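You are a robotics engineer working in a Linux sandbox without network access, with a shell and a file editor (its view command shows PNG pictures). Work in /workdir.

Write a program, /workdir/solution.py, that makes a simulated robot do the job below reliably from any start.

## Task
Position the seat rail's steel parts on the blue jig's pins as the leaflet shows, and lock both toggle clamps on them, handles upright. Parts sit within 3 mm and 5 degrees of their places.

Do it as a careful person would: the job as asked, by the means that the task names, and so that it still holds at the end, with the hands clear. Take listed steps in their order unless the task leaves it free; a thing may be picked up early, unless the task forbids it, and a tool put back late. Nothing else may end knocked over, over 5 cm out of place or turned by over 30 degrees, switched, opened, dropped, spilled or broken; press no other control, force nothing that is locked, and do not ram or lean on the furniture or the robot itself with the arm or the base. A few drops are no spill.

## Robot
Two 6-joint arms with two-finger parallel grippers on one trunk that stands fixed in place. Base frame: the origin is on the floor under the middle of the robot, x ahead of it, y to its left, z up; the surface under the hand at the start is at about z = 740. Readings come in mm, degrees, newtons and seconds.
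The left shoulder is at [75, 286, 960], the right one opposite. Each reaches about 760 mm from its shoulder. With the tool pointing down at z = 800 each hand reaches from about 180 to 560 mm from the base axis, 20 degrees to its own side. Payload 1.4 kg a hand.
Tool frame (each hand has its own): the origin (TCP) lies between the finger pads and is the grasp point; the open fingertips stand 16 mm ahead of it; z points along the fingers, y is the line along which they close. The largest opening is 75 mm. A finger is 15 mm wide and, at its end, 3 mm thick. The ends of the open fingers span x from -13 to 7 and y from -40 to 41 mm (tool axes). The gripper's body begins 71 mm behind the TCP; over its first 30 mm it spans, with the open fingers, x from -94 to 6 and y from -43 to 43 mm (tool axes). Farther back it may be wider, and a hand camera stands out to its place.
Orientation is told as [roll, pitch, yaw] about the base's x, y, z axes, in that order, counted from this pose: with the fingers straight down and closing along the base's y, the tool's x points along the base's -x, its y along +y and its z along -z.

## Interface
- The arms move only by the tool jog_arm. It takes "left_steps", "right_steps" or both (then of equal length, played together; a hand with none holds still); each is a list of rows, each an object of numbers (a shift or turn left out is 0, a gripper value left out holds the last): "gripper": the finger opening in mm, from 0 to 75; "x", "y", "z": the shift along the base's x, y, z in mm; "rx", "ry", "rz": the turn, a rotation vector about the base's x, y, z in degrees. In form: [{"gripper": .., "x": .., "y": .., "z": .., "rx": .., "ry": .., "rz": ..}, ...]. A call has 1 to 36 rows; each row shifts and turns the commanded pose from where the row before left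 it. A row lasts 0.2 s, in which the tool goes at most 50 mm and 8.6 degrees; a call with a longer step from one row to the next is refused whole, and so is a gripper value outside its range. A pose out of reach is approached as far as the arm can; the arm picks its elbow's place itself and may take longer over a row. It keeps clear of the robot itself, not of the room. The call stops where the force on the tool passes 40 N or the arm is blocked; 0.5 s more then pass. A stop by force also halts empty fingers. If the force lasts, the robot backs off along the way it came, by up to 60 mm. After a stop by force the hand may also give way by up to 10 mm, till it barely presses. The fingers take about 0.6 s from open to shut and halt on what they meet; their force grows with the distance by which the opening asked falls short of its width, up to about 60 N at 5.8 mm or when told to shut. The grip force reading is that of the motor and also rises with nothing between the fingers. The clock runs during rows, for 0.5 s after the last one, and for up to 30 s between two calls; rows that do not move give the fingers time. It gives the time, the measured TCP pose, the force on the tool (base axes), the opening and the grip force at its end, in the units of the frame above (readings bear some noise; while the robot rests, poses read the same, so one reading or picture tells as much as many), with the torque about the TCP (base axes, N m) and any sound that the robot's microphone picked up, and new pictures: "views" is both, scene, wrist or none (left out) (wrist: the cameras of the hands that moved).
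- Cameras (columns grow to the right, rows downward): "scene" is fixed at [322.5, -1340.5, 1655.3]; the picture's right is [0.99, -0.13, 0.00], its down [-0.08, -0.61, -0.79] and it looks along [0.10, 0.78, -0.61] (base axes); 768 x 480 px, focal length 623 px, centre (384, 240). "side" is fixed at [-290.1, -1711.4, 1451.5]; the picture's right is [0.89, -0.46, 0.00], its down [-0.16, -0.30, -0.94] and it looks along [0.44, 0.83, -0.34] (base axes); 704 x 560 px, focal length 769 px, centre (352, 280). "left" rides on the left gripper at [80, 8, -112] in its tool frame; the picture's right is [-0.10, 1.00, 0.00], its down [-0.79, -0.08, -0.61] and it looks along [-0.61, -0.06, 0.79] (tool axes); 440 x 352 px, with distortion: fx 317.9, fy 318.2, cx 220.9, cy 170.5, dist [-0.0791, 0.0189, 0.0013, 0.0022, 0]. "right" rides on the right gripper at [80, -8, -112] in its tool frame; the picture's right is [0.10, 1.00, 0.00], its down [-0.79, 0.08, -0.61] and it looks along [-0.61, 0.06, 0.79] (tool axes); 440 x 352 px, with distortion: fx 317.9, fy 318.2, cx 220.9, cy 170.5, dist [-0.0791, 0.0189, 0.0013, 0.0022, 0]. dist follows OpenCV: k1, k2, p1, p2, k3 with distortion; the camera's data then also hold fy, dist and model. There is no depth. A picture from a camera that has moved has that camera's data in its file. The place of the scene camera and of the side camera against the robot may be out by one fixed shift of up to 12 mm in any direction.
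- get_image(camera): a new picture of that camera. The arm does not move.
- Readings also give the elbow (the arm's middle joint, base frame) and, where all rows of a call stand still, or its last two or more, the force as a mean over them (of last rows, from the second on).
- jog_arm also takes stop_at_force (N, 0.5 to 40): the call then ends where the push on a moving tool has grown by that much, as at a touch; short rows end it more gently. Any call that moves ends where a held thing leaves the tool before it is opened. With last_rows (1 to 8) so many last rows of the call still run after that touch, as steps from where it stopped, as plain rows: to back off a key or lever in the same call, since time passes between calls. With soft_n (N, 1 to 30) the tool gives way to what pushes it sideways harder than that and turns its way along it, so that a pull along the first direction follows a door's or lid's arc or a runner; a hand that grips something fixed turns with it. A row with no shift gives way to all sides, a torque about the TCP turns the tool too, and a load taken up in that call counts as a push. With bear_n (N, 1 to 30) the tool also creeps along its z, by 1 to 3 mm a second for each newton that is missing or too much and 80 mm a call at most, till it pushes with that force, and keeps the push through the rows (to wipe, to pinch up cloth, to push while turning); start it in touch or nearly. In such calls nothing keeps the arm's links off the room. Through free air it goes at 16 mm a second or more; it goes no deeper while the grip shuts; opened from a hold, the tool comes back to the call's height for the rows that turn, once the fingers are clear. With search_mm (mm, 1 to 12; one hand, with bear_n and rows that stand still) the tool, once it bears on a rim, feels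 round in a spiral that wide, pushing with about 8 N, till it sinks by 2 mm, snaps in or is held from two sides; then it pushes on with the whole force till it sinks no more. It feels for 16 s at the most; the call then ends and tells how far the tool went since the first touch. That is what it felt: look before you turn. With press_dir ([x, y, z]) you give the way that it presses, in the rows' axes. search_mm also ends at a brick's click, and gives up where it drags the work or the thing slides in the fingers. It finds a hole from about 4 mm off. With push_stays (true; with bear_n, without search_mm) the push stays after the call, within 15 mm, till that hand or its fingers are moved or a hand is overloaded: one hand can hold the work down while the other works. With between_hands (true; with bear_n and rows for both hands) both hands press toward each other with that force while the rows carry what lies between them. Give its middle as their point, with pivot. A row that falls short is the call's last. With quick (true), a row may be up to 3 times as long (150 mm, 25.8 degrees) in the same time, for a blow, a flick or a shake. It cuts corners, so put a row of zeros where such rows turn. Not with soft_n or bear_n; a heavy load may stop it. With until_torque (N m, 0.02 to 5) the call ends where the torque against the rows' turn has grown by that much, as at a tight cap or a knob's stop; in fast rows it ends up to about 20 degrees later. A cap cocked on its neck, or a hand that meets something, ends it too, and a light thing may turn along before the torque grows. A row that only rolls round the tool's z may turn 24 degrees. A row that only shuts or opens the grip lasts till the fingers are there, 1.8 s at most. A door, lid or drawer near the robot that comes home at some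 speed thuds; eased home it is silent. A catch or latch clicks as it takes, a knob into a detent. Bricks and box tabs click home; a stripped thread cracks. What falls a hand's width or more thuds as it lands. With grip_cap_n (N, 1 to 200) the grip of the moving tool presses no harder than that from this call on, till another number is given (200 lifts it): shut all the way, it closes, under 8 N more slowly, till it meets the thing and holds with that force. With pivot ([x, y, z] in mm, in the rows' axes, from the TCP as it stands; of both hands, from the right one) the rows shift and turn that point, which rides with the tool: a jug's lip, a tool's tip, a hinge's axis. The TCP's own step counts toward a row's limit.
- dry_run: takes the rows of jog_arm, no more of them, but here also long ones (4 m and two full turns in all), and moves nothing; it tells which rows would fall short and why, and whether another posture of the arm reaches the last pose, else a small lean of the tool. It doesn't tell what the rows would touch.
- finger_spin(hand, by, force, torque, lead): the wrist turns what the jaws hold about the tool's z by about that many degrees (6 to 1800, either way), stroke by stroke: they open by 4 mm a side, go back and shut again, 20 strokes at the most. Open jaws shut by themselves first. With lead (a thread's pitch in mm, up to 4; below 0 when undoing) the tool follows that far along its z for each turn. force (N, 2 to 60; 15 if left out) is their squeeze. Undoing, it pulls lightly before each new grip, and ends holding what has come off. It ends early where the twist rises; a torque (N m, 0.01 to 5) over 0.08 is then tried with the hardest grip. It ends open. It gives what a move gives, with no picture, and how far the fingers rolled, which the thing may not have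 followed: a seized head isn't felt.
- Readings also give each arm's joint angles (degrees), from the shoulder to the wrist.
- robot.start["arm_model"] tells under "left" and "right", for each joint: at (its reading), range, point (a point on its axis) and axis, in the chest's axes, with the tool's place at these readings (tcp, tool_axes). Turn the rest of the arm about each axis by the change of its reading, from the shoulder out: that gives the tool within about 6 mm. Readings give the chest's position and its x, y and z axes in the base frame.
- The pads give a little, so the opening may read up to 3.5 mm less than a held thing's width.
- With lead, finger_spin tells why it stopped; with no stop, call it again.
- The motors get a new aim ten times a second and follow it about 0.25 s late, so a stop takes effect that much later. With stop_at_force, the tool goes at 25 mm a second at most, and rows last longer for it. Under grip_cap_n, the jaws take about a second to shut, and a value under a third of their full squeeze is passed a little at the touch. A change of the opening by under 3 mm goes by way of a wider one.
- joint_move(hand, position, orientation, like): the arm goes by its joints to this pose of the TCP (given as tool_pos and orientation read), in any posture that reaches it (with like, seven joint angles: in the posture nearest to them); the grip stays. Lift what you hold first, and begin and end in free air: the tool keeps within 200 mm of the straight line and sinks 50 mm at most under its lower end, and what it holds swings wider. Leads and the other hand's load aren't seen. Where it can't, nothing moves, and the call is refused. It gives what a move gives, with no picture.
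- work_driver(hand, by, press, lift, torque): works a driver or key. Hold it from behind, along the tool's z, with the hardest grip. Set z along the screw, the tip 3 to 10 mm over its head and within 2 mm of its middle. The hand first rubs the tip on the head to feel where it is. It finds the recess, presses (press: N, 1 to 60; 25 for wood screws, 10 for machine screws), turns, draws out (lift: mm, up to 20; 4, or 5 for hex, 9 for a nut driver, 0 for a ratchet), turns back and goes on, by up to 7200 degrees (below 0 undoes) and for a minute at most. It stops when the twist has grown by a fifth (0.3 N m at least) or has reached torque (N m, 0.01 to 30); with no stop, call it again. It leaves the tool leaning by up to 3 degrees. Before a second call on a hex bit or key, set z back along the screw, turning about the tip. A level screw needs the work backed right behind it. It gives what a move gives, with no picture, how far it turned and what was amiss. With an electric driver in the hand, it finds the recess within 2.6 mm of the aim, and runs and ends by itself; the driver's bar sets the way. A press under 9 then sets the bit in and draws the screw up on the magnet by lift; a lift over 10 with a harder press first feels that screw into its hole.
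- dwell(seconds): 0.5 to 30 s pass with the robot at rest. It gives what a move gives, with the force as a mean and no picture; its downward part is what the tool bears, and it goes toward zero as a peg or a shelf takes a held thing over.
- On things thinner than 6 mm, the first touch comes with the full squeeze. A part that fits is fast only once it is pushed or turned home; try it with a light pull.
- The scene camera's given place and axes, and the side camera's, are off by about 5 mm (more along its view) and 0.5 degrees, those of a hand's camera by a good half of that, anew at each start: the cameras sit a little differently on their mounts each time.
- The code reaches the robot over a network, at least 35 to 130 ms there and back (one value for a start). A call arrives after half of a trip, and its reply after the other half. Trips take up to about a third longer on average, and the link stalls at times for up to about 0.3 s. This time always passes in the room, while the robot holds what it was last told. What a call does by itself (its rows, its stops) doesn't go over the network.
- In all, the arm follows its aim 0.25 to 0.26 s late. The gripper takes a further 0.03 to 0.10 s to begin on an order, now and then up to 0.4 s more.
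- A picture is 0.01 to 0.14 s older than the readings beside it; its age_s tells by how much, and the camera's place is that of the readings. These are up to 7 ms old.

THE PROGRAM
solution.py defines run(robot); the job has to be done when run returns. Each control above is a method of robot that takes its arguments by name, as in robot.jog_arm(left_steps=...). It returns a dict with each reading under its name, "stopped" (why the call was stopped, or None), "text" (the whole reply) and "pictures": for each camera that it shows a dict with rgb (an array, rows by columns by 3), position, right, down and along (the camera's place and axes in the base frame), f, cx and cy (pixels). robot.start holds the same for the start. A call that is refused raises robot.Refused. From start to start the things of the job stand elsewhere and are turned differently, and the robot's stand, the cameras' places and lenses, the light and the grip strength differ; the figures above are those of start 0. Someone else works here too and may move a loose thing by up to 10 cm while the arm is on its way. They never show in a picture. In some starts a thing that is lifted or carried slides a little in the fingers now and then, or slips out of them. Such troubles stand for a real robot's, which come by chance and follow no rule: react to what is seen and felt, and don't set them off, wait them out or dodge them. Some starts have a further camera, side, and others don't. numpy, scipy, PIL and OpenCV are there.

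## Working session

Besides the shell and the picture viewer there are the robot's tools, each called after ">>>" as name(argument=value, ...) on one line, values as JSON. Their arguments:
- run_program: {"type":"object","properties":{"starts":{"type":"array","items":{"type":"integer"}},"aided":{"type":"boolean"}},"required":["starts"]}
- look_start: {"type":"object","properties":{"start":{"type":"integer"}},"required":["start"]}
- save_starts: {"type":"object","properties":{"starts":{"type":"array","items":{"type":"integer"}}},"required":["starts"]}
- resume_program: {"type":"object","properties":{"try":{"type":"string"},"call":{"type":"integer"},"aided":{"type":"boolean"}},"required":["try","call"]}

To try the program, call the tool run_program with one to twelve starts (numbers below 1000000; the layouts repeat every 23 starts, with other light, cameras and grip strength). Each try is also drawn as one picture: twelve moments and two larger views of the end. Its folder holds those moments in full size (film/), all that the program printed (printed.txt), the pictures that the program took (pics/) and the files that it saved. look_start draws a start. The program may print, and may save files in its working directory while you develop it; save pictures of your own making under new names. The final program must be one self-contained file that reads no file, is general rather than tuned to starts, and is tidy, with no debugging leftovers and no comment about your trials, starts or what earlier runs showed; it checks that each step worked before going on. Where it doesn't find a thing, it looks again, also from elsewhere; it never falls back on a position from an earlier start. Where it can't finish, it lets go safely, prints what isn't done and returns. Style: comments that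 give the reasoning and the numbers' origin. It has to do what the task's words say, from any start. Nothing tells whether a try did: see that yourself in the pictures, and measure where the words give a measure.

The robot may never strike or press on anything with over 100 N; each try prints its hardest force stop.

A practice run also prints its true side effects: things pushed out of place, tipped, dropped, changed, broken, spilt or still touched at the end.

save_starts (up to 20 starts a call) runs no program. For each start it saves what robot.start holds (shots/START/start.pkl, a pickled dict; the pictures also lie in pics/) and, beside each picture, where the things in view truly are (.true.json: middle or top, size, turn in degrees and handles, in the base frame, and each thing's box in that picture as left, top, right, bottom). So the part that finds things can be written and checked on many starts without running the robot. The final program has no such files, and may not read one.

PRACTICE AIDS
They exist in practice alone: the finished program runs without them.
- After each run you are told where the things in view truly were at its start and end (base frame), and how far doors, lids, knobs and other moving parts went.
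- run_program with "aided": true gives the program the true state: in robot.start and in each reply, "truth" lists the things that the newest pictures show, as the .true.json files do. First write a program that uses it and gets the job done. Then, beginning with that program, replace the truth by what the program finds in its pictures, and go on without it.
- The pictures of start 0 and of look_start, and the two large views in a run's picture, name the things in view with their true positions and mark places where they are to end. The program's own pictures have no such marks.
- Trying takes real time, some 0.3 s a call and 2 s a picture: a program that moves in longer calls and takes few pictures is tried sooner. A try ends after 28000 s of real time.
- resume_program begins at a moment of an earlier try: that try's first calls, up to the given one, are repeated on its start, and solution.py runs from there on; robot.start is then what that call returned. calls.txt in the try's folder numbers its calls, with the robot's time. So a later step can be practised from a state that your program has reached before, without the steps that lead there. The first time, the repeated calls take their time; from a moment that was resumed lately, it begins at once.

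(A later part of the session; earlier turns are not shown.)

```bash
cd /workdir; mkdir -p tmp; cat > tmp/a.py <<'E'
import pickle, json, numpy as np, cv2
for s in range(23):
    d=pickle.load(open(f'shots/{s}/start.pkl','rb'))
    t=json.load(open(f'shots/{s}/pics/000_scene.true.json'))
    print(s, list(d['pictures']), d['pictures']['scene']['position'], d['pictures']['scene']['f'],d['pictures']['scene']['rgb'].shape, d['left_tool_pos'], d['right_tool_pos'], d['chest position'])
    for th in t['things']:
        if 'arm' in th['name']: continue
        print('    ',th['name'],th['centre'],th.get('yaw'),th.get('size'),th.get('axis'),th.get('pivot'), th.get('now'))
E
python3 tmp/a.py
```

```text
0 ['scene', 'right', 'left', 'side'] [  322.5 -1340.5  1655.3] 623.3 (480, 768, 3) [264.6, 70.9, 1008.0] [309.3, -244.1, 1006.5] [-0.0, -0.1, 959.9]
     deep rail channel [574.0, 275.0, 753.0] -179.0 [240.0, 84.0, 26.0] None None None
     shallow closing panel [405.0, -606.0, 748.0] -94.0 [240.0, 84.0, 16.0] None None None
     dark bulkhead [405.0, -232.0, 751.0] 85.0 [37.0, 49.0, 23.0] None None None
     weld nut [371.0, -301.0, 745.0] 10.0 [19.0, 22.0, 10.0] None None None
     seat bracket [403.0, 106.0, 759.0] -98.0 [51.0, 52.0, 39.0] None None None
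     dark bulkhead [394.0, -47.0, 751.0] -98.0 [37.0, 49.0, 23.0] None None None
     weld nut [347.0, -174.0, 745.0] 47.0 [19.0, 22.0, 10.0] None None None
     seat bracket [546.0, -476.0, 759.0] -147.0 [51.0, 52.0, 39.0] None None None
     belt bracket [393.0, -375.0, 757.0] -152.0 [33.0, 52.0, 35.0] None None None
     red toggle clamp [532.0, 24.0, 851.0] None None [-1.0, 0.0, 0.0] [532.0, -35.0, 848.0] 88.0
     yellow toggle clamp [532.0, -423.0, 851.0] None None [1.0, 0.0, 0.0] [532.0, -365.0, 848.0] 88.0
1 ['scene', 'right', 'left', 'side'] [ 127.  -927.6 1525.7] 541.8 (480, 768, 3) [282.1, 433.1, 1003.4] [278.7, -182.9, 1006.1] [0.0, 0.1, 960.0]
     deep rail channel [372.0, 55.0, 753.0] -88.0 [240.0, 84.0, 26.0] None None None
     shallow closing panel [421.0, -528.0, 748.0] 110.0 [240.0, 84.0, 16.0] None None None
     dark bulkhead [343.0, -129.0, 751.0] -156.0 [37.0, 49.0, 23.0] None None None
     weld nut [307.0, -249.0, 745.0] -14.0 [19.0, 22.0, 10.0] None None None
     seat bracket [553.0, 186.0, 759.0] -123.0 [51.0, 52.0, 39.0] None None None
     dark bulkhead [466.0, 59.0, 751.0] -3.0 [37.0, 49.0, 23.0] None None None
     weld nut [296.0, -38.0, 745.0] -124.0 [19.0, 22.0, 10.0] None None None
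     seat bracket [617.0, -505.0, 759.0] -88.0 [51.0, 52.0, 39.0] None None None
     belt bracket [417.0, -219.0, 757.0] -48.0 [33.0, 52.0, 35.0] None None None
     red toggle clamp [532.0, 24.0, 851.0] None None [-1.0, 0.0, 0.0] [532.0, -35.0, 848.0] 88.0
     yellow toggle clamp [532.0, -423.0, 851.0] None None [1.0, 0.0, 0.0] [532.0, -365.0, 848.0] 88.0
2 ['scene', 'right', 'left', 'side'] [ -67.5 -961.1 1534.1] 609.4 (480, 768, 3) [270.5, 17.3, 1008.4] [321.7, -291.9, 1007.2] [-0.0, -0.1, 959.9]
     deep rail channel [291.0, 80.0, 753.0] 88.0 [240.0, 84.0, 26.0] None None None
     shallow closing panel [349.0, -655.0, 748.0] 72.0 [240.0, 84.0, 16.0] None None None
     dark bulkhead [251.0, -299.0, 751.0] 103.0 [37.0, 49.0, 23.0] None None None
     weld nut [237.0, -179.0, 745.0] 101.0 [19.0, 22.0, 10.0] None None None
     seat bracket [590.0, 73.0, 759.0] 156.0 [51.0, 52.0, 39.0] None None None
     dark bulkhead [297.0, -145.0, 751.0] -110.0 [37.0, 49.0, 23.0] None None None
     weld nut [525.0, -211.0, 745.0] -125.0 [19.0, 22.0, 10.0] None None None
     seat bracket [525.0, -531.0, 759.0] -110.0 [51.0, 52.0, 39.0] None None None
     belt bracket [280.0, -416.0, 757.0] 150.0 [33.0, 52.0, 35.0] None None None
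     red toggle clamp [432.0, -27.0, 851.0] None None [-1.0, 0.0, 0.0] [432.0, -85.0, 848.0] 88.0
     yellow toggle clamp [432.0, -473.0, 851.0] None None [1.0, 0.0, 0.0] [432.0, -415.0, 848.0] 88.0
     leaflet [724.0, -230.0, 873.0] -84.0 [420.0, 193.0, 265.0] None None None
3 ['scene', 'right', 'left', 'side'] [ -282.9 -1097.2  1563.2] 659.4 (480, 768, 3) [272.4, 34.0, 1009.0] [339.5, -264.9, 1007.4] [0.1, 0.1, 960.0]
     deep rail channel [313.0, 16.0, 753.0] -91.0 [240.0, 84.0, 26.0] None None None
     shallow closing panel [319.0, -491.0, 748.0] -91.0 [240.0, 84.0, 16.0] None None None
     dark bulkhead [376.0, -215.0, 751.0] -139.0 [37.0, 49.0, 23.0] None None None
     weld nut [285.0, -310.0, 745.0] -166.0 [19.0, 22.0, 10.0] None None None
     seat bracket [596.0, 82.0, 759.0] 61.0 [51.0, 52.0, 39.0] None None None
     dark bulkhead [266.0, -196.0, 751.0] 35.0 [37.0, 49.0, 23.0] None None None
     weld nut [400.0, 31.0, 745.0] -17.0 [19.0, 22.0, 10.0] None None None
     seat bracket [460.0, -486.0, 759.0] -63.0 [51.0, 52.0, 39.0] None None None
     belt bracket [355.0, -324.0, 757.0] -69.0 [33.0, 52.0, 35.0] None None None
     red toggle clamp [482.0, 23.0, 851.0] None None [-1.0, 0.0, 0.0] [482.0, -35.0, 848.0] 88.0
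     yellow toggle clamp [482.0, -423.0, 851.0] None None [1.0, 0.0, 0.0] [482.0, -365.0, 848.0] 88.0
     leaflet [717.0, -317.0, 873.0] -93.0 [420.0, 193.0, 265.0] None None None
4 ['scene', 'right', 'left', 'side'] [  90.6 -708.  1605.3] 520.1 (480, 768, 3) [259.2, 89.1, 1007.0] [279.2, -181.8, 1005.9] [-0.0, 0.0, 959.8]
     deep rail channel [414.0, 259.0, 753.0] 82.0 [240.0, 84.0, 26.0] None None None
     shallow closing panel [329.0, -451.0, 748.0] 119.0 [240.0, 84.0, 16.0] None None None
     dark bulkhead [364.0, -19.0, 751.0] 75.0 [37.0, 49.0, 23.0] None None None
     weld nut [302.0, 117.0, 745.0] 140.0 [19.0, 22.0, 10.0] None None None
     seat bracket [655.0, 41.0, 759.0] 155.0 [51.0, 52.0, 39.0] None None None
     dark bulkhead [291.0, -31.0, 751.0] 108.0 [37.0, 49.0, 23.0] None None None
     weld nut [573.0, -258.0, 745.0] 71.0 [19.0, 22.0, 10.0] None None None
     seat bracket [511.0, -487.0, 759.0] 146.0 [51.0, 52.0, 39.0] None None None
     belt bracket [345.0, -133.0, 757.0] 114.0 [33.0, 52.0, 35.0] None None None
     red toggle clamp [482.0, 23.0, 851.0] None None [-1.0, 0.0, 0.0] [482.0, -35.0, 848.0] 88.0
     yellow toggle clamp [482.0, -423.0, 851.0] None None [1.0, 0.0, 0.0] [482.0, -365.0, 848.0] 88.0
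5 ['scene', 'right', 'left', 'side'] [-175.4 -328.  1593.7] 628.6 (480, 768, 3) [247.5, 363.3, 1006.6] [397.1, -302.0, 882.3] [-0.1, 0.1, 959.9]
     deep rail channel [398.0, 582.0, 753.0] 6.0 [240.0, 84.0, 26.0] None None None
     shallow closing panel [291.0, -204.0, 748.0] -116.0 [240.0, 84.0, 16.0] None None None
     dark bulkhead [328.0, 136.0, 751.0] 10.0 [37.0, 49.0, 23.0] None None None
     weld nut [233.0, 115.0, 745.0] 160.0 [19.0, 22.0, 10.0] None None None
     seat bracket [490.0, 464.0, 759.0] 99.0 [51.0, 52.0, 39.0] None None None
     dark bulkhead [286.0, 380.0, 751.0] 143.0 [37.0, 49.0, 23.0] None None None
     weld nut [455.0, -46.0, 745.0] -130.0 [19.0, 22.0, 10.0] None None None
     seat bracket [490.0, -194.0, 759.0] -56.0 [51.0, 52.0, 39.0] None None None
     belt bracket [262.0, 262.0, 757.0] -95.0 [33.0, 52.0, 35.0] None None None
     red toggle clamp [432.0, 423.0, 851.0] None None [-1.0, 0.0, 0.0] [432.0, 365.0, 848.0] 88.0
     yellow toggle clamp [432.0, -23.0, 851.0] None None [1.0, 0.0, 0.0] [432.0, 35.0, 848.0] 88.0
6 ['scene', 'right', 'left', 'side'] [ 194.3 -817.1 1525.5] 518.4 (480, 768, 3) [263.4, 73.6, 1007.9] [290.4, -161.9, 1006.7] [-0.1, -0.0, 960.0]
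     deep rail channel [399.0, 86.0, 753.0] -91.0 [240.0, 84.0, 26.0] None None None
     shallow closing panel [347.0, -444.0, 748.0] -89.0 [240.0, 84.0, 16.0] None None None
     dark bulkhead [362.0, -112.0, 751.0] -170.0 [37.0, 49.0, 23.0] None None None
     weld nut [306.0, 43.0, 745.0] -162.0 [19.0, 22.0, 10.0] None None None
     seat bracket [508.0, 185.0, 759.0] 102.0 [51.0, 52.0, 39.0] None None None
     dark bulkhead [316.0, -220.0, 751.0] 69.0 [37.0, 49.0, 23.0] None None None
     weld nut [279.0, -76.0, 745.0] -121.0 [19.0, 22.0, 10.0] None None None
     seat bracket [470.0, -423.0, 759.0] -105.0 [51.0, 52.0, 39.0] None None None
     belt bracket [561.0, -461.0, 757.0] 99.0 [33.0, 52.0, 35.0] None None None
     red toggle clamp [532.0, 74.0, 851.0] None None [-1.0, 0.0, 0.0] [532.0, 15.0, 848.0] 88.0
     yellow toggle clamp [532.0, -373.0, 851.0] None None [1.0, 0.0, 0.0] [532.0, -315.0, 848.0] 88.0
7 ['scene', 'right', 'left', 'side'] [-183.7 -601.6 1973.8] 659.4 (480, 768, 3) [271.4, 31.6, 1009.3] [310.6, -242.2, 1007.0] [0.1, 0.0, 960.0]
     deep rail channel [338.0, 121.0, 753.0] 91.0 [240.0, 84.0, 26.0] None None None
     shallow closing panel [354.0, -471.0, 748.0] -96.0 [240.0, 84.0, 16.0] None None None
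     dark bulkhead [399.0, -106.0, 751.0] -39.0 [37.0, 49.0, 23.0] None None None
     weld nut [677.0, -421.0, 745.0] -1.0 [19.0, 22.0, 10.0] None None None
     seat bracket [457.0, 56.0, 759.0] 4.0 [51.0, 52.0, 39.0] None None None
     dark bulkhead [472.0, 148.0, 751.0] -52.0 [37.0, 49.0, 23.0] None None None
     weld nut [441.0, -348.0, 745.0] -113.0 [19.0, 22.0, 10.0] None None None
     seat bracket [639.0, -483.0, 759.0] 82.0 [51.0, 52.0, 39.0] None None None
     belt bracket [390.0, -214.0, 757.0] -153.0 [33.0, 52.0, 35.0] None None None
     red toggle clamp [532.0, 24.0, 851.0] None None [-1.0, 0.0, 0.0] [532.0, -35.0, 848.0] 88.0
     yellow toggle clamp [532.0, -423.0, 851.0] None None [1.0, 0.0, 0.0] [532.0, -365.0, 848.0] 88.0
8 ['scene', 'right', 'left', 'side'] [  33.   794.4 2049.7] 636.3 (480, 768, 3) [281.8, 276.0, 1006.5] [300.7, -395.0, 1003.6] [0.2, 0.0, 960.0]
     deep rail channel [404.0, 454.0, 753.0] -137.0 [240.0, 84.0, 26.0] None None None
     shallow closing panel [318.0, -213.0, 748.0] -66.0 [240.0, 84.0, 16.0] None None None
     dark bulkhead [320.0, 155.0, 751.0] -176.0 [37.0, 49.0, 23.0] None None None
     weld nut [378.0, 202.0, 745.0] -57.0 [19.0, 22.0, 10.0] None None None
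     seat bracket [547.0, 294.0, 759.0] -83.0 [51.0, 52.0, 39.0] None None None
     dark bulkhead [604.0, -94.0, 751.0] -98.0 [37.0, 49.0, 23.0] None None None
     weld nut [328.0, 84.0, 745.0] 109.0 [19.0, 22.0, 10.0] None None None
     seat bracket [556.0, -380.0, 759.0] -53.0 [51.0, 52.0, 39.0] None None None
     belt bracket [566.0, -218.0, 757.0] -159.0 [33.0, 52.0, 35.0] None None None
     red toggle clamp [482.0, 273.0, 851.0] None None [-1.0, 0.0, 0.0] [482.0, 215.0, 848.0] 88.0
     yellow toggle clamp [482.0, -173.0, 851.0] None None [1.0, 0.0, 0.0] [482.0, -115.0, 848.0] 88.0
9 ['scene', 'right', 'left', 'side'] [   23.5 -1063.3  1809.9] 659.4 (480, 768, 3) [299.8, 395.1, 1006.6] [269.5, -196.2, 1032.0] [-0.2, -0.0, 960.0]
     deep rail channel [293.0, 68.0, 753.0] -88.0 [240.0, 84.0, 26.0] None None None
     shallow closing panel [296.0, -435.0, 748.0] -92.0 [240.0, 84.0, 16.0] None None None
     dark bulkhead [357.0, -163.0, 751.0] -155.0 [37.0, 49.0, 23.0] None None None
     weld nut [546.0, 53.0, 745.0] 45.0 [19.0, 22.0, 10.0] None None None
     seat bracket [615.0, 235.0, 759.0] -75.0 [51.0, 52.0, 39.0] None None None
     dark bulkhead [391.0, 53.0, 751.0] 84.0 [37.0, 49.0, 23.0] None None None
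     weld nut [398.0, -264.0, 745.0] -62.0 [19.0, 22.0, 10.0] None None None
     seat bracket [545.0, -533.0, 759.0] 106.0 [51.0, 52.0, 39.0] None None None
     belt bracket [414.0, -463.0, 757.0] -152.0 [33.0, 52.0, 35.0] None None None
     red toggle clamp [482.0, 23.0, 851.0] None None [-1.0, 0.0, 0.0] [482.0, -35.0, 848.0] 88.0
     yellow toggle clamp [482.0, -423.0, 851.0] None None [1.0, 0.0, 0.0] [482.0, -365.0, 848.0] 88.0
10 ['scene', 'right', 'left', 'side'] [  511.9 -1001.6  1537.5] 462.5 (480, 768, 3) [306.1, 301.6, 1004.4] [255.1, -298.2, 1006.4] [-0.1, -0.1, 960.0]
     deep rail channel [358.0, 92.0, 753.0] 75.0 [240.0, 84.0, 26.0] None None None
     shallow closing panel [286.0, -630.0, 748.0] 85.0 [240.0, 84.0, 16.0] None None None
     dark bulkhead [274.0, -382.0, 751.0] -86.0 [37.0, 49.0, 23.0] None None None
     weld nut [203.0, -7.0, 745.0] -28.0 [19.0, 22.0, 10.0] None None None
     seat bracket [617.0, -13.0, 759.0] 42.0 [51.0, 52.0, 39.0] None None None
     dark bulkhead [284.0, -241.0, 751.0] 48.0 [37.0, 49.0, 23.0] None None None
     weld nut [201.0, -197.0, 745.0] -141.0 [19.0, 22.0, 10.0] None None None
     seat bracket [392.0, -548.0, 759.0] 116.0 [51.0, 52.0, 39.0] None None None
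     belt bracket [268.0, -165.0, 757.0] -166.0 [33.0, 52.0, 35.0] None None None
     yellow toggle clamp [432.0, -473.0, 851.0] None None [1.0, 0.0, 0.0] [432.0, -415.0, 848.0] 88.0
     red toggle clamp [432.0, -27.0, 851.0] None None [-1.0, 0.0, 0.0] [432.0, -85.0, 848.0] 88.0
11 ['scene', 'right', 'left', 'side'] [ 415.7  635.7 1647.3] 659.4 (480, 768, 3) [281.8, 437.7, 1004.3] [243.1, -486.6, 1004.0] [0.2, -0.1, 960.0]
     deep rail channel [380.0, 66.0, 753.0] 95.0 [240.0, 84.0, 26.0] None None None
     shallow closing panel [425.0, -539.0, 748.0] 99.0 [240.0, 84.0, 16.0] None None None
     dark bulkhead [496.0, 72.0, 751.0] -108.0 [37.0, 49.0, 23.0] None None None
     weld nut [570.0, 47.0, 745.0] 77.0 [19.0, 22.0, 10.0] None None None
     seat bracket [541.0, 162.0, 759.0] -140.0 [51.0, 52.0, 39.0] None None None
     dark bulkhead [336.0, -165.0, 751.0] 26.0 [37.0, 49.0, 23.0] None None None
     weld nut [417.0, -177.0, 745.0] 81.0 [19.0, 22.0, 10.0] None None None
     seat bracket [545.0, -551.0, 759.0] -57.0 [51.0, 52.0, 39.0] None None None
     belt bracket [413.0, -251.0, 757.0] 41.0 [33.0, 52.0, 35.0] None None None
     yellow toggle clamp [532.0, -423.0, 851.0] None None [1.0, 0.0, 0.0] [532.0, -365.0, 848.0] 88.0
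12 ['scene', 'right', 'left', 'side'] [  660.2 -1015.   1713.4] 659.4 (480, 768, 3) [284.8, 174.2, 1008.5] [307.2, -128.2, 1006.6] [-0.1, -0.0, 959.9]
     deep rail channel [382.0, 136.0, 753.0] -88.0 [240.0, 84.0, 26.0] None None None
     shallow closing panel [334.0, -278.0, 748.0] -91.0 [240.0, 84.0, 16.0] None None None
     dark bulkhead [493.0, 156.0, 751.0] 123.0 [37.0, 49.0, 23.0] None None None
     weld nut [299.0, 1.0, 745.0] 116.0 [19.0, 22.0, 10.0] None None None
     seat bracket [517.0, 229.0, 759.0] 1.0 [51.0, 52.0, 39.0] None None None
     dark bulkhead [614.0, 175.0, 751.0] 31.0 [37.0, 49.0, 23.0] None None None
     weld nut [283.0, 125.0, 745.0] -115.0 [19.0, 22.0, 10.0] None None None
     seat bracket [491.0, -346.0, 759.0] -179.0 [51.0, 52.0, 39.0] None None None
     belt bracket [640.0, -368.0, 757.0] -2.0 [33.0, 52.0, 35.0] None None None
     red toggle clamp [532.0, 124.0, 851.0] None None [-1.0, 0.0, 0.0] [532.0, 65.0, 848.0] 88.0
     yellow toggle clamp [532.0, -323.0, 851.0] None None [1.0, 0.0, 0.0] [532.0, -265.0, 848.0] 88.0
13 ['scene', 'right', 'left', 'side'] [ 184.8 -919.3 1474.8] 595.5 (480, 768, 3) [271.8, 21.6, 1010.2] [280.9, -178.2, 1006.0] [-0.1, -0.1, 960.0]
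     deep rail channel [347.0, 99.0, 753.0] 81.0 [240.0, 84.0, 26.0] None None None
     shallow closing panel [328.0, -380.0, 748.0] -95.0 [240.0, 84.0, 16.0] None None None
     dark bulkhead [342.0, -183.0, 751.0] -26.0 [37.0, 49.0, 23.0] None None None
     weld nut [525.0, -384.0, 745.0] -72.0 [19.0, 22.0, 10.0] None None None
     seat bracket [516.0, 216.0, 759.0] 145.0 [51.0, 52.0, 39.0] None None None
     dark bulkhead [359.0, -101.0, 751.0] -114.0 [37.0, 49.0, 23.0] None None None
     weld nut [239.0, -359.0, 745.0] -167.0 [19.0, 22.0, 10.0] None None None
     seat bracket [589.0, -479.0, 759.0] 15.0 [51.0, 52.0, 39.0] None None None
     belt bracket [259.0, -145.0, 757.0] 53.0 [33.0, 52.0, 35.0] None None None
     red toggle clamp [482.0, 73.0, 851.0] None None [-1.0, 0.0, 0.0] [482.0, 15.0, 848.0] 88.0
     yellow toggle clamp [482.0, -373.0, 851.0] None None [1.0, 0.0, 0.0] [482.0, -315.0, 848.0] 88.0
14 ['scene', 'right', 'left', 'side'] [ 277.7 -954.5 1523.4] 496.0 (480, 768, 3) [268.1, 36.6, 1009.5] [295.6, -261.1, 1007.0] [0.0, 0.1, 960.0]
     deep rail channel [312.0, 46.0, 753.0] 98.0 [240.0, 84.0, 26.0] None None None
     shallow closing panel [334.0, -542.0, 748.0] 78.0 [240.0, 84.0, 16.0] None None None
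     dark bulkhead [297.0, -158.0, 751.0] 96.0 [37.0, 49.0, 23.0] None None None
     weld nut [331.0, -227.0, 745.0] -83.0 [19.0, 22.0, 10.0] None None None
     seat bracket [576.0, 29.0, 759.0] -39.0 [51.0, 52.0, 39.0] None None None
     dark bulkhead [364.0, -152.0, 751.0] 6.0 [37.0, 49.0, 23.0] None None None
     weld nut [490.0, 10.0, 745.0] 124.0 [19.0, 22.0, 10.0] None None None
     seat bracket [519.0, -636.0, 759.0] -93.0 [51.0, 52.0, 39.0] None None None
     belt bracket [346.0, -292.0, 757.0] -121.0 [33.0, 52.0, 35.0] None None None
     red toggle clamp [482.0, -27.0, 851.0] None None [-1.0, 0.0, 0.0] [482.0, -85.0, 848.0] 88.0
     yellow toggle clamp [482.0, -473.0, 851.0] None None [1.0, 0.0, 0.0] [482.0, -415.0, 848.0] 88.0
15 ['scene', 'right', 'left', 'side'] [ 714.4  585.8 1559.3] 608.0 (480, 768, 3) [286.8, 428.7, 1005.0] [316.5, -235.5, 1007.3] [-0.1, 0.1, 959.9]
     deep rail channel [316.0, 59.0, 753.0] -92.0 [240.0, 84.0, 26.0] None None None
     shallow closing panel [324.0, -494.0, 748.0] -82.0 [240.0, 84.0, 16.0] None None None
     dark bulkhead [340.0, -134.0, 751.0] -58.0 [37.0, 49.0, 23.0] None None None
     weld nut [438.0, 41.0, 745.0] 97.0 [19.0, 22.0, 10.0] None None None
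     seat bracket [501.0, 199.0, 759.0] 133.0 [51.0, 52.0, 39.0] None None None
     dark bulkhead [417.0, 116.0, 751.0] -124.0 [37.0, 49.0, 23.0] None None None
     weld nut [233.0, 25.0, 745.0] -144.0 [19.0, 22.0, 10.0] None None None
     seat bracket [452.0, -535.0, 759.0] -77.0 [51.0, 52.0, 39.0] None None None
     belt bracket [343.0, -300.0, 757.0] 74.0 [33.0, 52.0, 35.0] None None None
     yellow toggle clamp [482.0, -423.0, 851.0] None None [1.0, 0.0, 0.0] [482.0, -365.0, 848.0] 88.0
     red toggle clamp [482.0, 23.0, 851.0] None None [-1.0, 0.0, 0.0] [482.0, -35.0, 848.0] 88.0
16 ['scene', 'right', 'left', 'side'] [ 569.  -674.4 1582.2] 539.7 (480, 768, 3) [297.5, 147.2, 1007.1] [304.9, -133.4, 1006.8] [0.0, -0.0, 959.9]
     deep rail channel [375.0, 223.0, 753.0] 109.0 [240.0, 84.0, 26.0] None None None
     shallow closing panel [379.0, -346.0, 748.0] 108.0 [240.0, 84.0, 16.0] None None None
     dark bulkhead [296.0, 15.0, 751.0] -75.0 [37.0, 49.0, 23.0] None None None
     weld nut [312.0, -76.0, 745.0] -110.0 [19.0, 22.0, 10.0] None None None
     seat bracket [731.0, 113.0, 759.0] -113.0 [51.0, 52.0, 39.0] None None None
     dark bulkhead [411.0, -45.0, 751.0] 178.0 [37.0, 49.0, 23.0] None None None
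     weld nut [429.0, 42.0, 745.0] -172.0 [19.0, 22.0, 10.0] None None None
     seat bracket [538.0, -398.0, 759.0] -31.0 [51.0, 52.0, 39.0] None None None
     belt bracket [360.0, -140.0, 757.0] -180.0 [33.0, 52.0, 35.0] None None None
     red toggle clamp [532.0, 124.0, 851.0] None None [-1.0, 0.0, 0.0] [532.0, 65.0, 848.0] 88.0
     yellow toggle clamp [532.0, -323.0, 851.0] None None [1.0, 0.0, 0.0] [532.0, -265.0, 848.0] 88.0
17 ['scene', 'right', 'left', 'side'] [  685.  -1012.2  1805.4] 659.4 (480, 768, 3) [253.0, 100.8, 1008.3] [302.5, -140.9, 1006.6] [-0.1, 0.1, 959.9]
     deep rail channel [350.0, 172.0, 753.0] -79.0 [240.0, 84.0, 26.0] None None None
     shallow closing panel [282.0, -442.0, 748.0] -103.0 [240.0, 84.0, 16.0] None None None
     dark bulkhead [362.0, -7.0, 751.0] 18.0 [37.0, 49.0, 23.0] None None None
     weld nut [254.0, -275.0, 745.0] 107.0 [19.0, 22.0, 10.0] None None None
     seat bracket [541.0, 155.0, 759.0] -105.0 [51.0, 52.0, 39.0] None None None
     dark bulkhead [249.0, -198.0, 751.0] -19.0 [37.0, 49.0, 23.0] None None None
     weld nut [354.0, -163.0, 745.0] 125.0 [19.0, 22.0, 10.0] None None None
     seat bracket [401.0, -438.0, 759.0] 2.0 [51.0, 52.0, 39.0] None None None
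     belt bracket [370.0, -87.0, 757.0] -96.0 [33.0, 52.0, 35.0] None None None
     red toggle clamp [482.0, 73.0, 851.0] None None [-1.0, 0.0, 0.0] [482.0, 15.0, 848.0] 88.0
     yellow toggle clamp [482.0, -373.0, 851.0] None None [1.0, 0.0, 0.0] [482.0, -315.0, 848.0] 88.0
18 ['scene', 'right', 'left', 'side'] [ 256.7  625.6 1642.9] 659.4 (480, 768, 3) [275.9, 445.9, 1005.4] [298.5, -144.4, 1006.8] [-0.0, 0.0, 959.9]
     deep rail channel [363.0, 51.0, 753.0] -89.0 [240.0, 84.0, 26.0] None None None
     shallow closing panel [437.0, -519.0, 748.0] 178.0 [240.0, 84.0, 16.0] None None None
     dark bulkhead [416.0, -215.0, 751.0] 11.0 [37.0, 49.0, 23.0] None None None
     weld nut [339.0, 213.0, 745.0] -29.0 [19.0, 22.0, 10.0] None None None
     seat bracket [494.0, 163.0, 759.0] -114.0 [51.0, 52.0, 39.0] None None None
     dark bulkhead [605.0, 186.0, 751.0] 20.0 [37.0, 49.0, 23.0] None None None
     weld nut [438.0, 27.0, 745.0] -23.0 [19.0, 22.0, 10.0] None None None
     seat bracket [582.0, -399.0, 759.0] 80.0 [51.0, 52.0, 39.0] None None None
     belt bracket [328.0, -144.0, 757.0] 90.0 [33.0, 52.0, 35.0] None None None
     yellow toggle clamp [532.0, -323.0, 851.0] None None [1.0, 0.0, 0.0] [532.0, -265.0, 848.0] 88.0
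     red toggle clamp [532.0, 124.0, 851.0] None None [-1.0, 0.0, 0.0] [532.0, 65.0, 848.0] 88.0
19 ['scene', 'right', 'left', 'side'] [ 165.5 -957.4 1470.5] 500.6 (480, 768, 3) [300.5, 146.7, 1006.8] [256.7, -96.3, 1006.7] [-0.1, -0.1, 959.9]
     deep rail channel [351.0, 122.0, 753.0] -3.0 [240.0, 84.0, 26.0] None None None
     shallow closing panel [395.0, -522.0, 748.0] 68.0 [240.0, 84.0, 16.0] None None None
     dark bulkhead [602.0, 111.0, 751.0] 71.0 [37.0, 49.0, 23.0] None None None
     weld nut [376.0, -71.0, 745.0] 105.0 [19.0, 22.0, 10.0] None None None
     seat bracket [464.0, 240.0, 759.0] -133.0 [51.0, 52.0, 39.0] None None None
     dark bulkhead [279.0, -179.0, 751.0] 112.0 [37.0, 49.0, 23.0] None None None
     weld nut [268.0, -3.0, 745.0] -24.0 [19.0, 22.0, 10.0] None None None
     seat bracket [572.0, -515.0, 759.0] 161.0 [51.0, 52.0, 39.0] None None None
     belt bracket [315.0, -345.0, 757.0] 157.0 [33.0, 52.0, 35.0] None None None
     red toggle clamp [482.0, 73.0, 851.0] None None [-1.0, 0.0, 0.0] [482.0, 15.0, 848.0] 88.0
     yellow toggle clamp [482.0, -373.0, 851.0] None None [1.0, 0.0, 0.0] [482.0, -315.0, 848.0] 88.0
20 ['scene', 'right', 'left', 'side'] [ 623.7 -872.6 1486.4] 598.0 (480, 768, 3) [324.6, 227.9, 1006.5] [284.1, -426.7, 1003.4] [-0.1, -0.0, 960.1]
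     deep rail channel [264.0, 256.0, 753.0] 27.0 [240.0, 84.0, 26.0] None None None
     shallow closing panel [745.0, -328.0, 748.0] 136.0 [240.0, 84.0, 16.0] None None None
     dark bulkhead [392.0, -89.0, 751.0] -21.0 [37.0, 49.0, 23.0] None None None
     weld nut [607.0, -242.0, 745.0] -110.0 [19.0, 22.0, 10.0] None None None
     seat bracket [437.0, 237.0, 759.0] 101.0 [51.0, 52.0, 39.0] None None None
     dark bulkhead [423.0, 19.0, 751.0] 100.0 [37.0, 49.0, 23.0] None None None
     weld nut [347.0, 51.0, 745.0] -23.0 [19.0, 22.0, 10.0] None None None
     seat bracket [789.0, -201.0, 759.0] 140.0 [51.0, 52.0, 39.0] None None None
     belt bracket [475.0, -53.0, 757.0] 42.0 [33.0, 52.0, 35.0] None None None
     red toggle clamp [430.0, 181.0, 851.0] None None [-0.71, -0.71, 0.0] [472.0, 139.0, 848.0] 88.0
     leaflet [705.0, 293.0, 873.0] -40.0 [420.0, 193.0, 265.0] None None None
21 ['scene', 'right', 'left', 'side'] [ 463.4  637.1 1523.7] 537.1 (480, 768, 3) [290.5, 164.9, 1007.5] [276.8, -436.7, 1003.2] [0.0, 0.1, 960.1]
     deep rail channel [364.0, 253.0, 753.0] -97.0 [240.0, 84.0, 26.0] None None None
     shallow closing panel [324.0, -370.0, 748.0] 93.0 [240.0, 84.0, 16.0] None None None
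     dark bulkhead [355.0, -50.0, 751.0] 174.0 [37.0, 49.0, 23.0] None None None
     weld nut [395.0, -184.0, 745.0] -115.0 [19.0, 22.0, 10.0] None None None
     seat bracket [257.0, 174.0, 759.0] 7.0 [51.0, 52.0, 39.0] None None None
     dark bulkhead [294.0, -132.0, 751.0] -129.0 [37.0, 49.0, 23.0] None None None
     weld nut [551.0, 217.0, 745.0] -38.0 [19.0, 22.0, 10.0] None None None
     seat bracket [584.0, -366.0, 759.0] 89.0 [51.0, 52.0, 39.0] None None None
     belt bracket [584.0, -259.0, 757.0] 65.0 [33.0, 52.0, 35.0] None None None
     red toggle clamp [482.0, 173.0, 851.0] None None [-1.0, 0.0, 0.0] [482.0, 115.0, 848.0] 88.0
     yellow toggle clamp [482.0, -273.0, 851.0] None None [1.0, 0.0, 0.0] [482.0, -215.0, 848.0] 88.0
22 ['scene', 'right', 'left', 'side'] [ 682.4 -657.3 1982.4] 616.1 (480, 768, 3) [307.5, 124.2, 1008.4] [248.1, -112.5, 1029.7] [-0.0, 0.3, 959.9]
     deep rail channel [362.0, 249.0, 753.0] 6.0 [240.0, 84.0, 26.0] None None None
     shallow closing panel [250.0, -347.0, 748.0] 119.0 [240.0, 84.0, 16.0] None None None
     dark bulkhead [240.0, -142.0, 751.0] 132.0 [37.0, 49.0, 23.0] None None None
     weld nut [179.0, 205.0, 745.0] -148.0 [19.0, 22.0, 10.0] None None None
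     seat bracket [412.0, 383.0, 759.0] -26.0 [51.0, 52.0, 39.0] None None None
     dark bulkhead [188.0, -26.0, 751.0] -155.0 [37.0, 49.0, 23.0] None None None
     weld nut [423.0, -317.0, 745.0] 156.0 [19.0, 22.0, 10.0] None None None
     seat bracket [462.0, -405.0, 759.0] 65.0 [51.0, 52.0, 39.0] None None None
     belt bracket [258.0, 9.0, 757.0] 5.0 [33.0, 52.0, 35.0] None None None
     red toggle clamp [382.0, 173.0, 851.0] None None [-1.0, 0.0, 0.0] [382.0, 115.0, 848.0] 88.0
     yellow toggle clamp [382.0, -273.0, 851.0] None None [1.0, 0.0, 0.0] [382.0, -215.0, 848.0] 88.0
```

```bash
cd /workdir; cat > tmp/b.py <<'E'
import pickle, json, numpy as np, cv2
ims=[]
for s in range(24):
    d=pickle.load(open(f'shots/{s}/start.pkl','rb'))
    im=d['pictures']['scene']['rgb'][:,:,::-1].copy()
    cv2.putText(im,str(s),(10,30),0,1,(0,255,255),2)
    ims.append(im)
for k in range(4):
    g=ims[k*6:k*6+6]
    cv2.imwrite(f'tmp/sc{k}.jpg',np.vstack([np.hstack(g[i*2:i*2+2]) for i in range(3)]),[1,92])
E
python3 tmp/b.py
```

```text
(no output)
```

View /workdir/tmp/sc0.jpg

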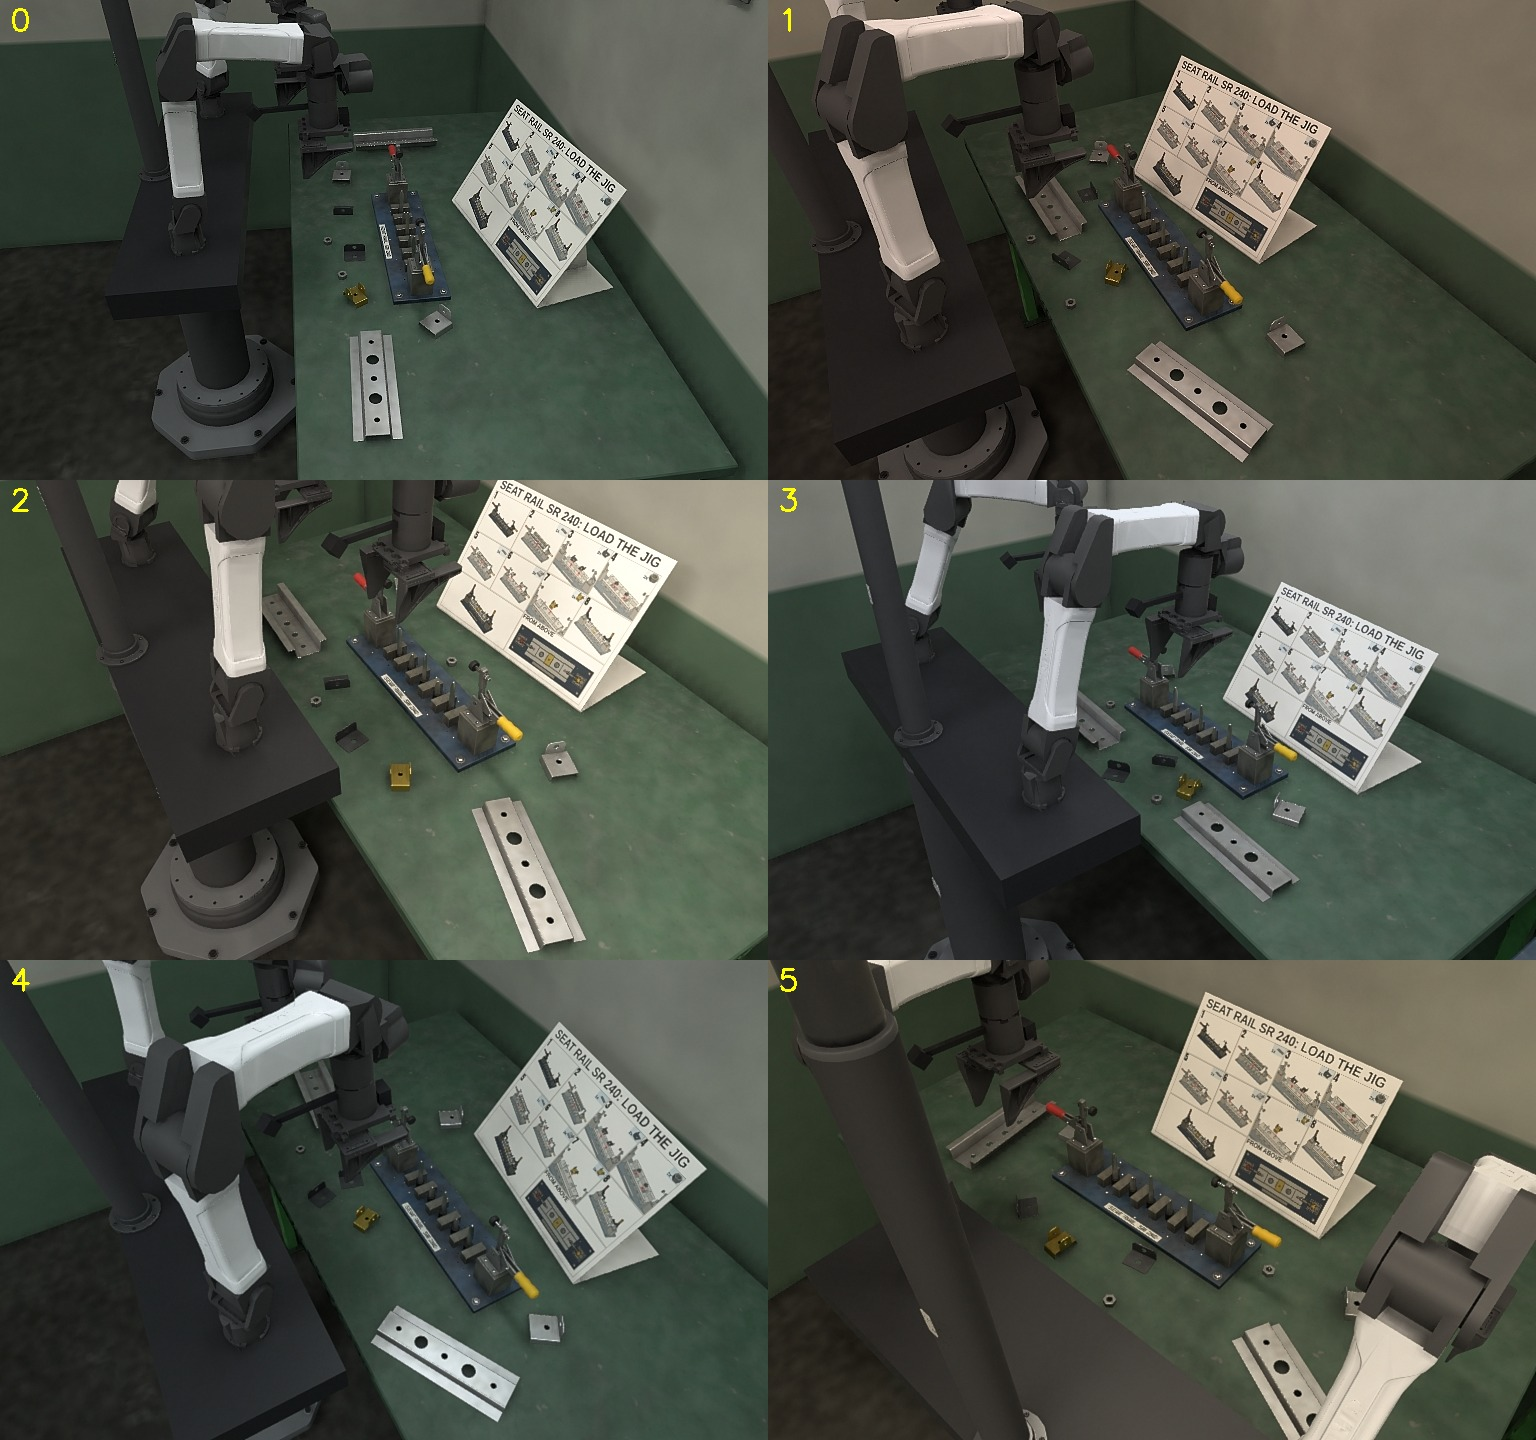

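View /workdir/tmp/sc3.jpg

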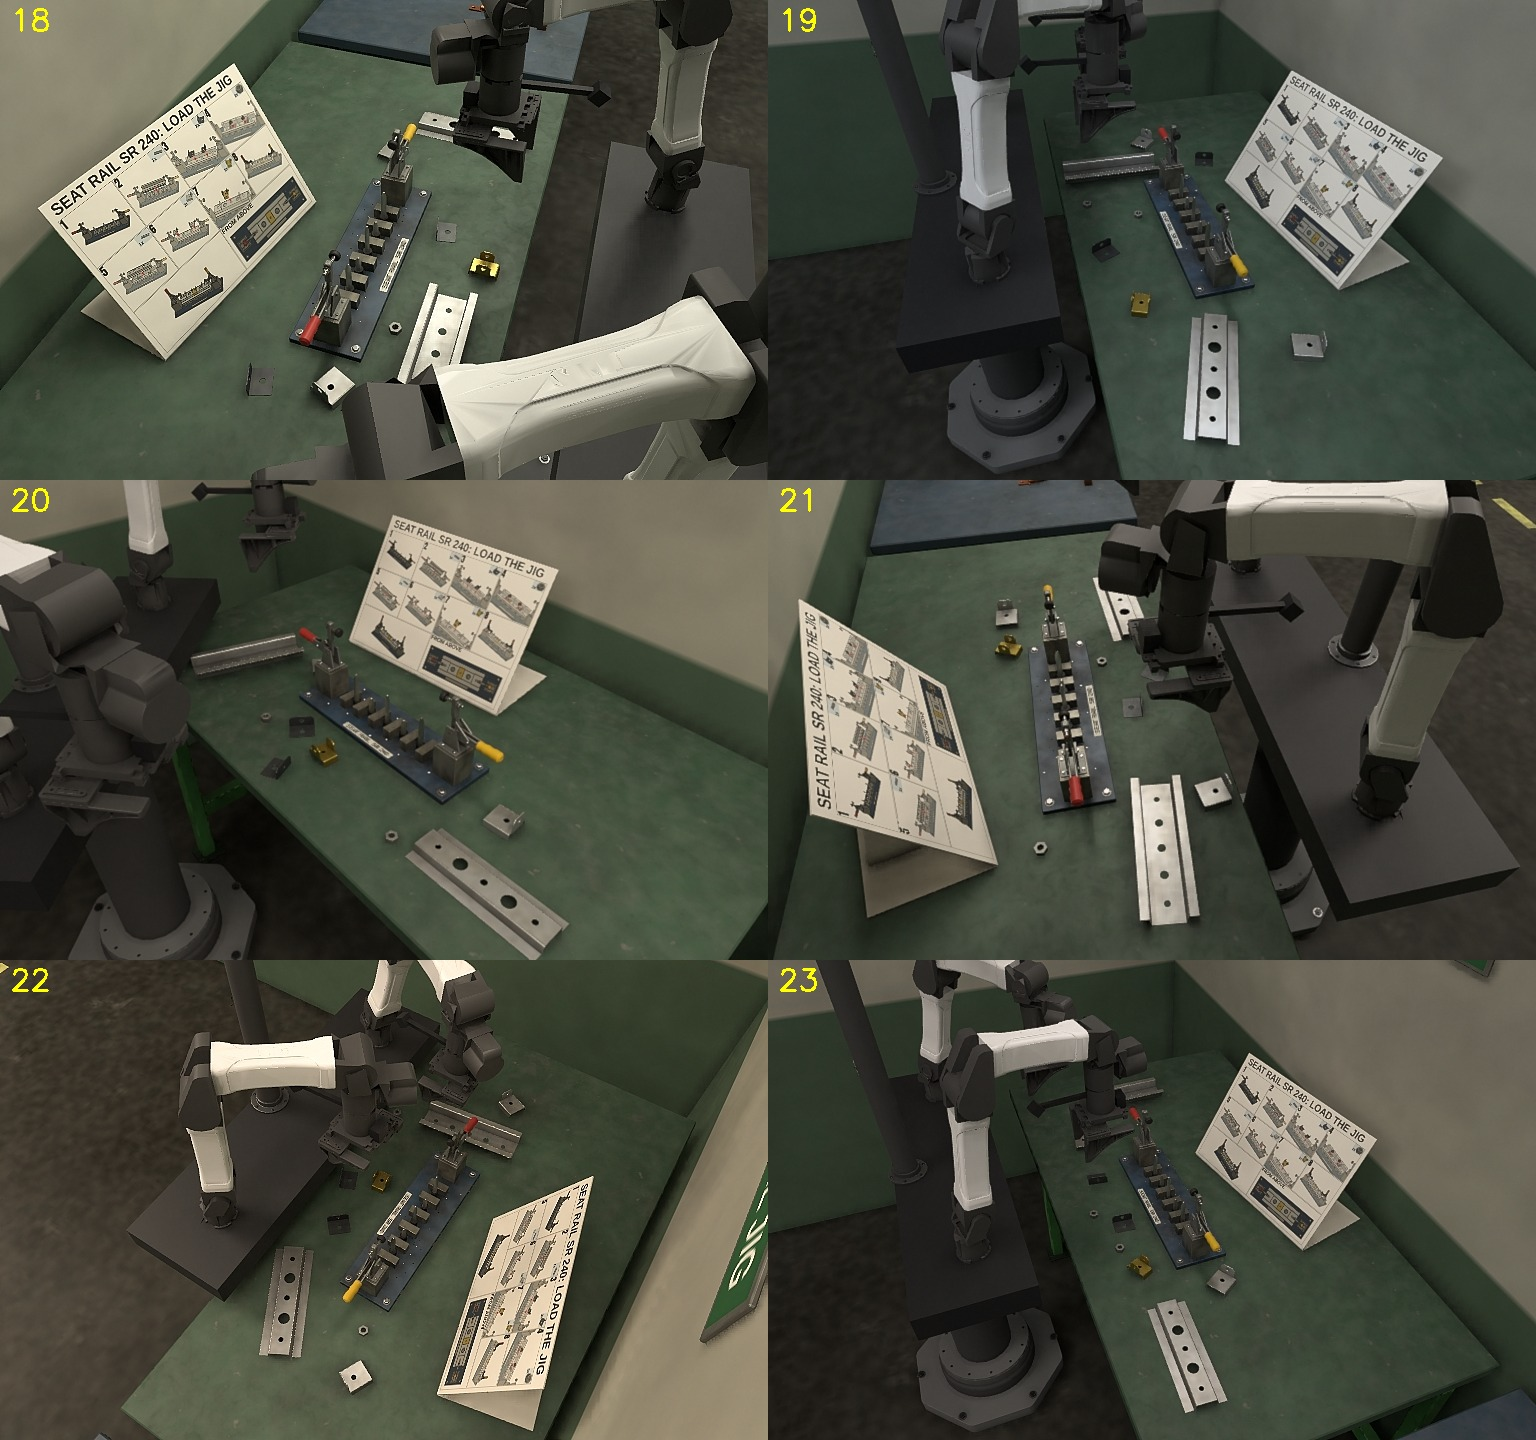

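>>> look_start(start=20)

```text
clock: 0.0
left_tool_pos: [324.6, 227.9, 1006.5]
left_orientation: [0.4, -0.2, -0.4]
left_wrist_force: [-0.3, -0.5, 0.2]
left_moment: [-0.02, 0.01, 0.0]
left_finger_gap: 75.1
left_gripper_force: 0.1
left_joint angles: [13.4, 9.9, 0.0, 87.7, 82.2, 90.4, 13.1]
left_elbow: [123.5, 286.2, 1222.5]
right_tool_pos: [284.1, -426.7, 1003.4]
right_orientation: [-0.3, 1.0, -0.5]
right_wrist_force: [-0.4, -0.1, 1.5]
right_moment: [0.04, -0.02, -0.02]
right_finger_gap: 74.8
right_gripper_force: 0.1
right_joint angles: [-24.9, 6.3, 0.0, 92.8, 81.7, 90.7, -24.5]
right_elbow: [105.0, -322.7, 1222.1]
chest position: [-0.1, -0.0, 960.1]
chest axes: [[1.0, 0.0, 0.0], [0.0, 1.0, 0.0], [0.0, 0.0, 1.0]]
pictures: runs/003_start20/pics/000_scene.png, runs/003_start20/pics/000_right.png, runs/003_start20/pics/000_left.png, runs/003_start20/pics/000_side.png
```

```bash
cd /workdir; cat > tmp/a.py <<'E'
import pickle, json, numpy as np, cv2,glob
for s in range(40):
    d=pickle.load(open(f'shots/{s}/start.pkl','rb'))
    names={}
    for f in glob.glob(f'shots/{s}/pics/*.true.json'):
        for th in json.load(open(f))['things']:
            names[th['name']]=th
    l=names.get('leaflet')
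    p=d['pictures']
    print(s, list(p), p['scene']['position'].round(), p['left']['f'],p['left']['cx'],p['left']['cy'],p['left']['dist'][:2],p['left']['rgb'].shape, l and (l['centre'],l['yaw']), names['red toggle clamp']['pivot'], names['deep rail channel']['centre'],d['left_tool_pos'])
print(set(names))
E
python3 tmp/a.py
```

```text
0 ['scene', 'right', 'left', 'side'] [  322. -1340.  1655.] 317.9 220.9 170.5 [-0.0791  0.0189] (352, 440, 3) None [532.0, -35.0, 848.0] [574.0, 275.0, 753.0] [264.6, 70.9, 1008.0]
1 ['scene', 'right', 'left', 'side'] [ 127. -928. 1526.] 317.9 220.9 170.5 [-0.0791  0.0189] (352, 440, 3) None [532.0, -35.0, 848.0] [372.0, 55.0, 753.0] [282.1, 433.1, 1003.4]
2 ['scene', 'right', 'left', 'side'] [ -68. -961. 1534.] 317.9 220.9 170.5 [-0.0791  0.0189] (352, 440, 3) ([724.0, -230.0, 873.0], -84.0) [432.0, -85.0, 848.0] [291.0, 80.0, 753.0] [270.5, 17.3, 1008.4]
3 ['scene', 'right', 'left', 'side'] [ -283. -1097.  1563.] 317.9 220.9 170.5 [-0.0791  0.0189] (352, 440, 3) ([717.0, -317.0, 873.0], -93.0) [482.0, -35.0, 848.0] [313.0, 16.0, 753.0] [272.4, 34.0, 1009.0]
4 ['scene', 'right', 'left', 'side'] [  91. -708. 1605.] 317.9 220.9 170.5 [-0.0791  0.0189] (352, 440, 3) None [482.0, -35.0, 848.0] [414.0, 259.0, 753.0] [259.2, 89.1, 1007.0]
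5 ['scene', 'right', 'left', 'side'] [-175. -328. 1594.] 317.9 220.9 170.5 [-0.0791  0.0189] (352, 440, 3) None [432.0, 365.0, 848.0] [398.0, 582.0, 753.0] [247.5, 363.3, 1006.6]
6 ['scene', 'right', 'left', 'side'] [ 194. -817. 1526.] 317.9 220.9 170.5 [-0.0791  0.0189] (352, 440, 3) None [532.0, 15.0, 848.0] [399.0, 86.0, 753.0] [263.4, 73.6, 1007.9]
7 ['scene', 'right', 'left', 'side'] [-184. -602. 1974.] 317.9 220.9 170.5 [-0.0791  0.0189] (352, 440, 3) None [532.0, -35.0, 848.0] [338.0, 121.0, 753.0] [271.4, 31.6, 1009.3]
8 ['scene', 'right', 'left', 'side'] [  33.  794. 2050.] 317.9 220.9 170.5 [-0.0791  0.0189] (352, 440, 3) None [482.0, 215.0, 848.0] [404.0, 454.0, 753.0] [281.8, 276.0, 1006.5]
9 ['scene', 'right', 'left', 'side'] [   24. -1063.  1810.] 317.9 220.9 170.5 [-0.0791  0.0189] (352, 440, 3) None [482.0, -35.0, 848.0] [293.0, 68.0, 753.0] [299.8, 395.1, 1006.6]
10 ['scene', 'right', 'left', 'side'] [  512. -1002.  1538.] 317.9 220.9 170.5 [-0.0791  0.0189] (352, 440, 3) None [432.0, -85.0, 848.0] [358.0, 92.0, 753.0] [306.1, 301.6, 1004.4]Traceback (most recent call last):
  File "/workdir/tmp/a.py", line 10, in <module>
    print(s, list(p), p['scene']['position'].round(), p['left']['f'],p['left']['cx'],p['left']['cy'],p['left']['dist'][:2],p['left']['rgb'].shape, l and (l['centre'],l['yaw']), names['red toggle clamp']['pivot'], names['deep rail channel']['centre'],d['left_tool_pos'])
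                                                                                                                                                                                 ~~~~~^^^^^^^^^^^^^^^^^^^^
KeyError: 'red toggle clamp'
```

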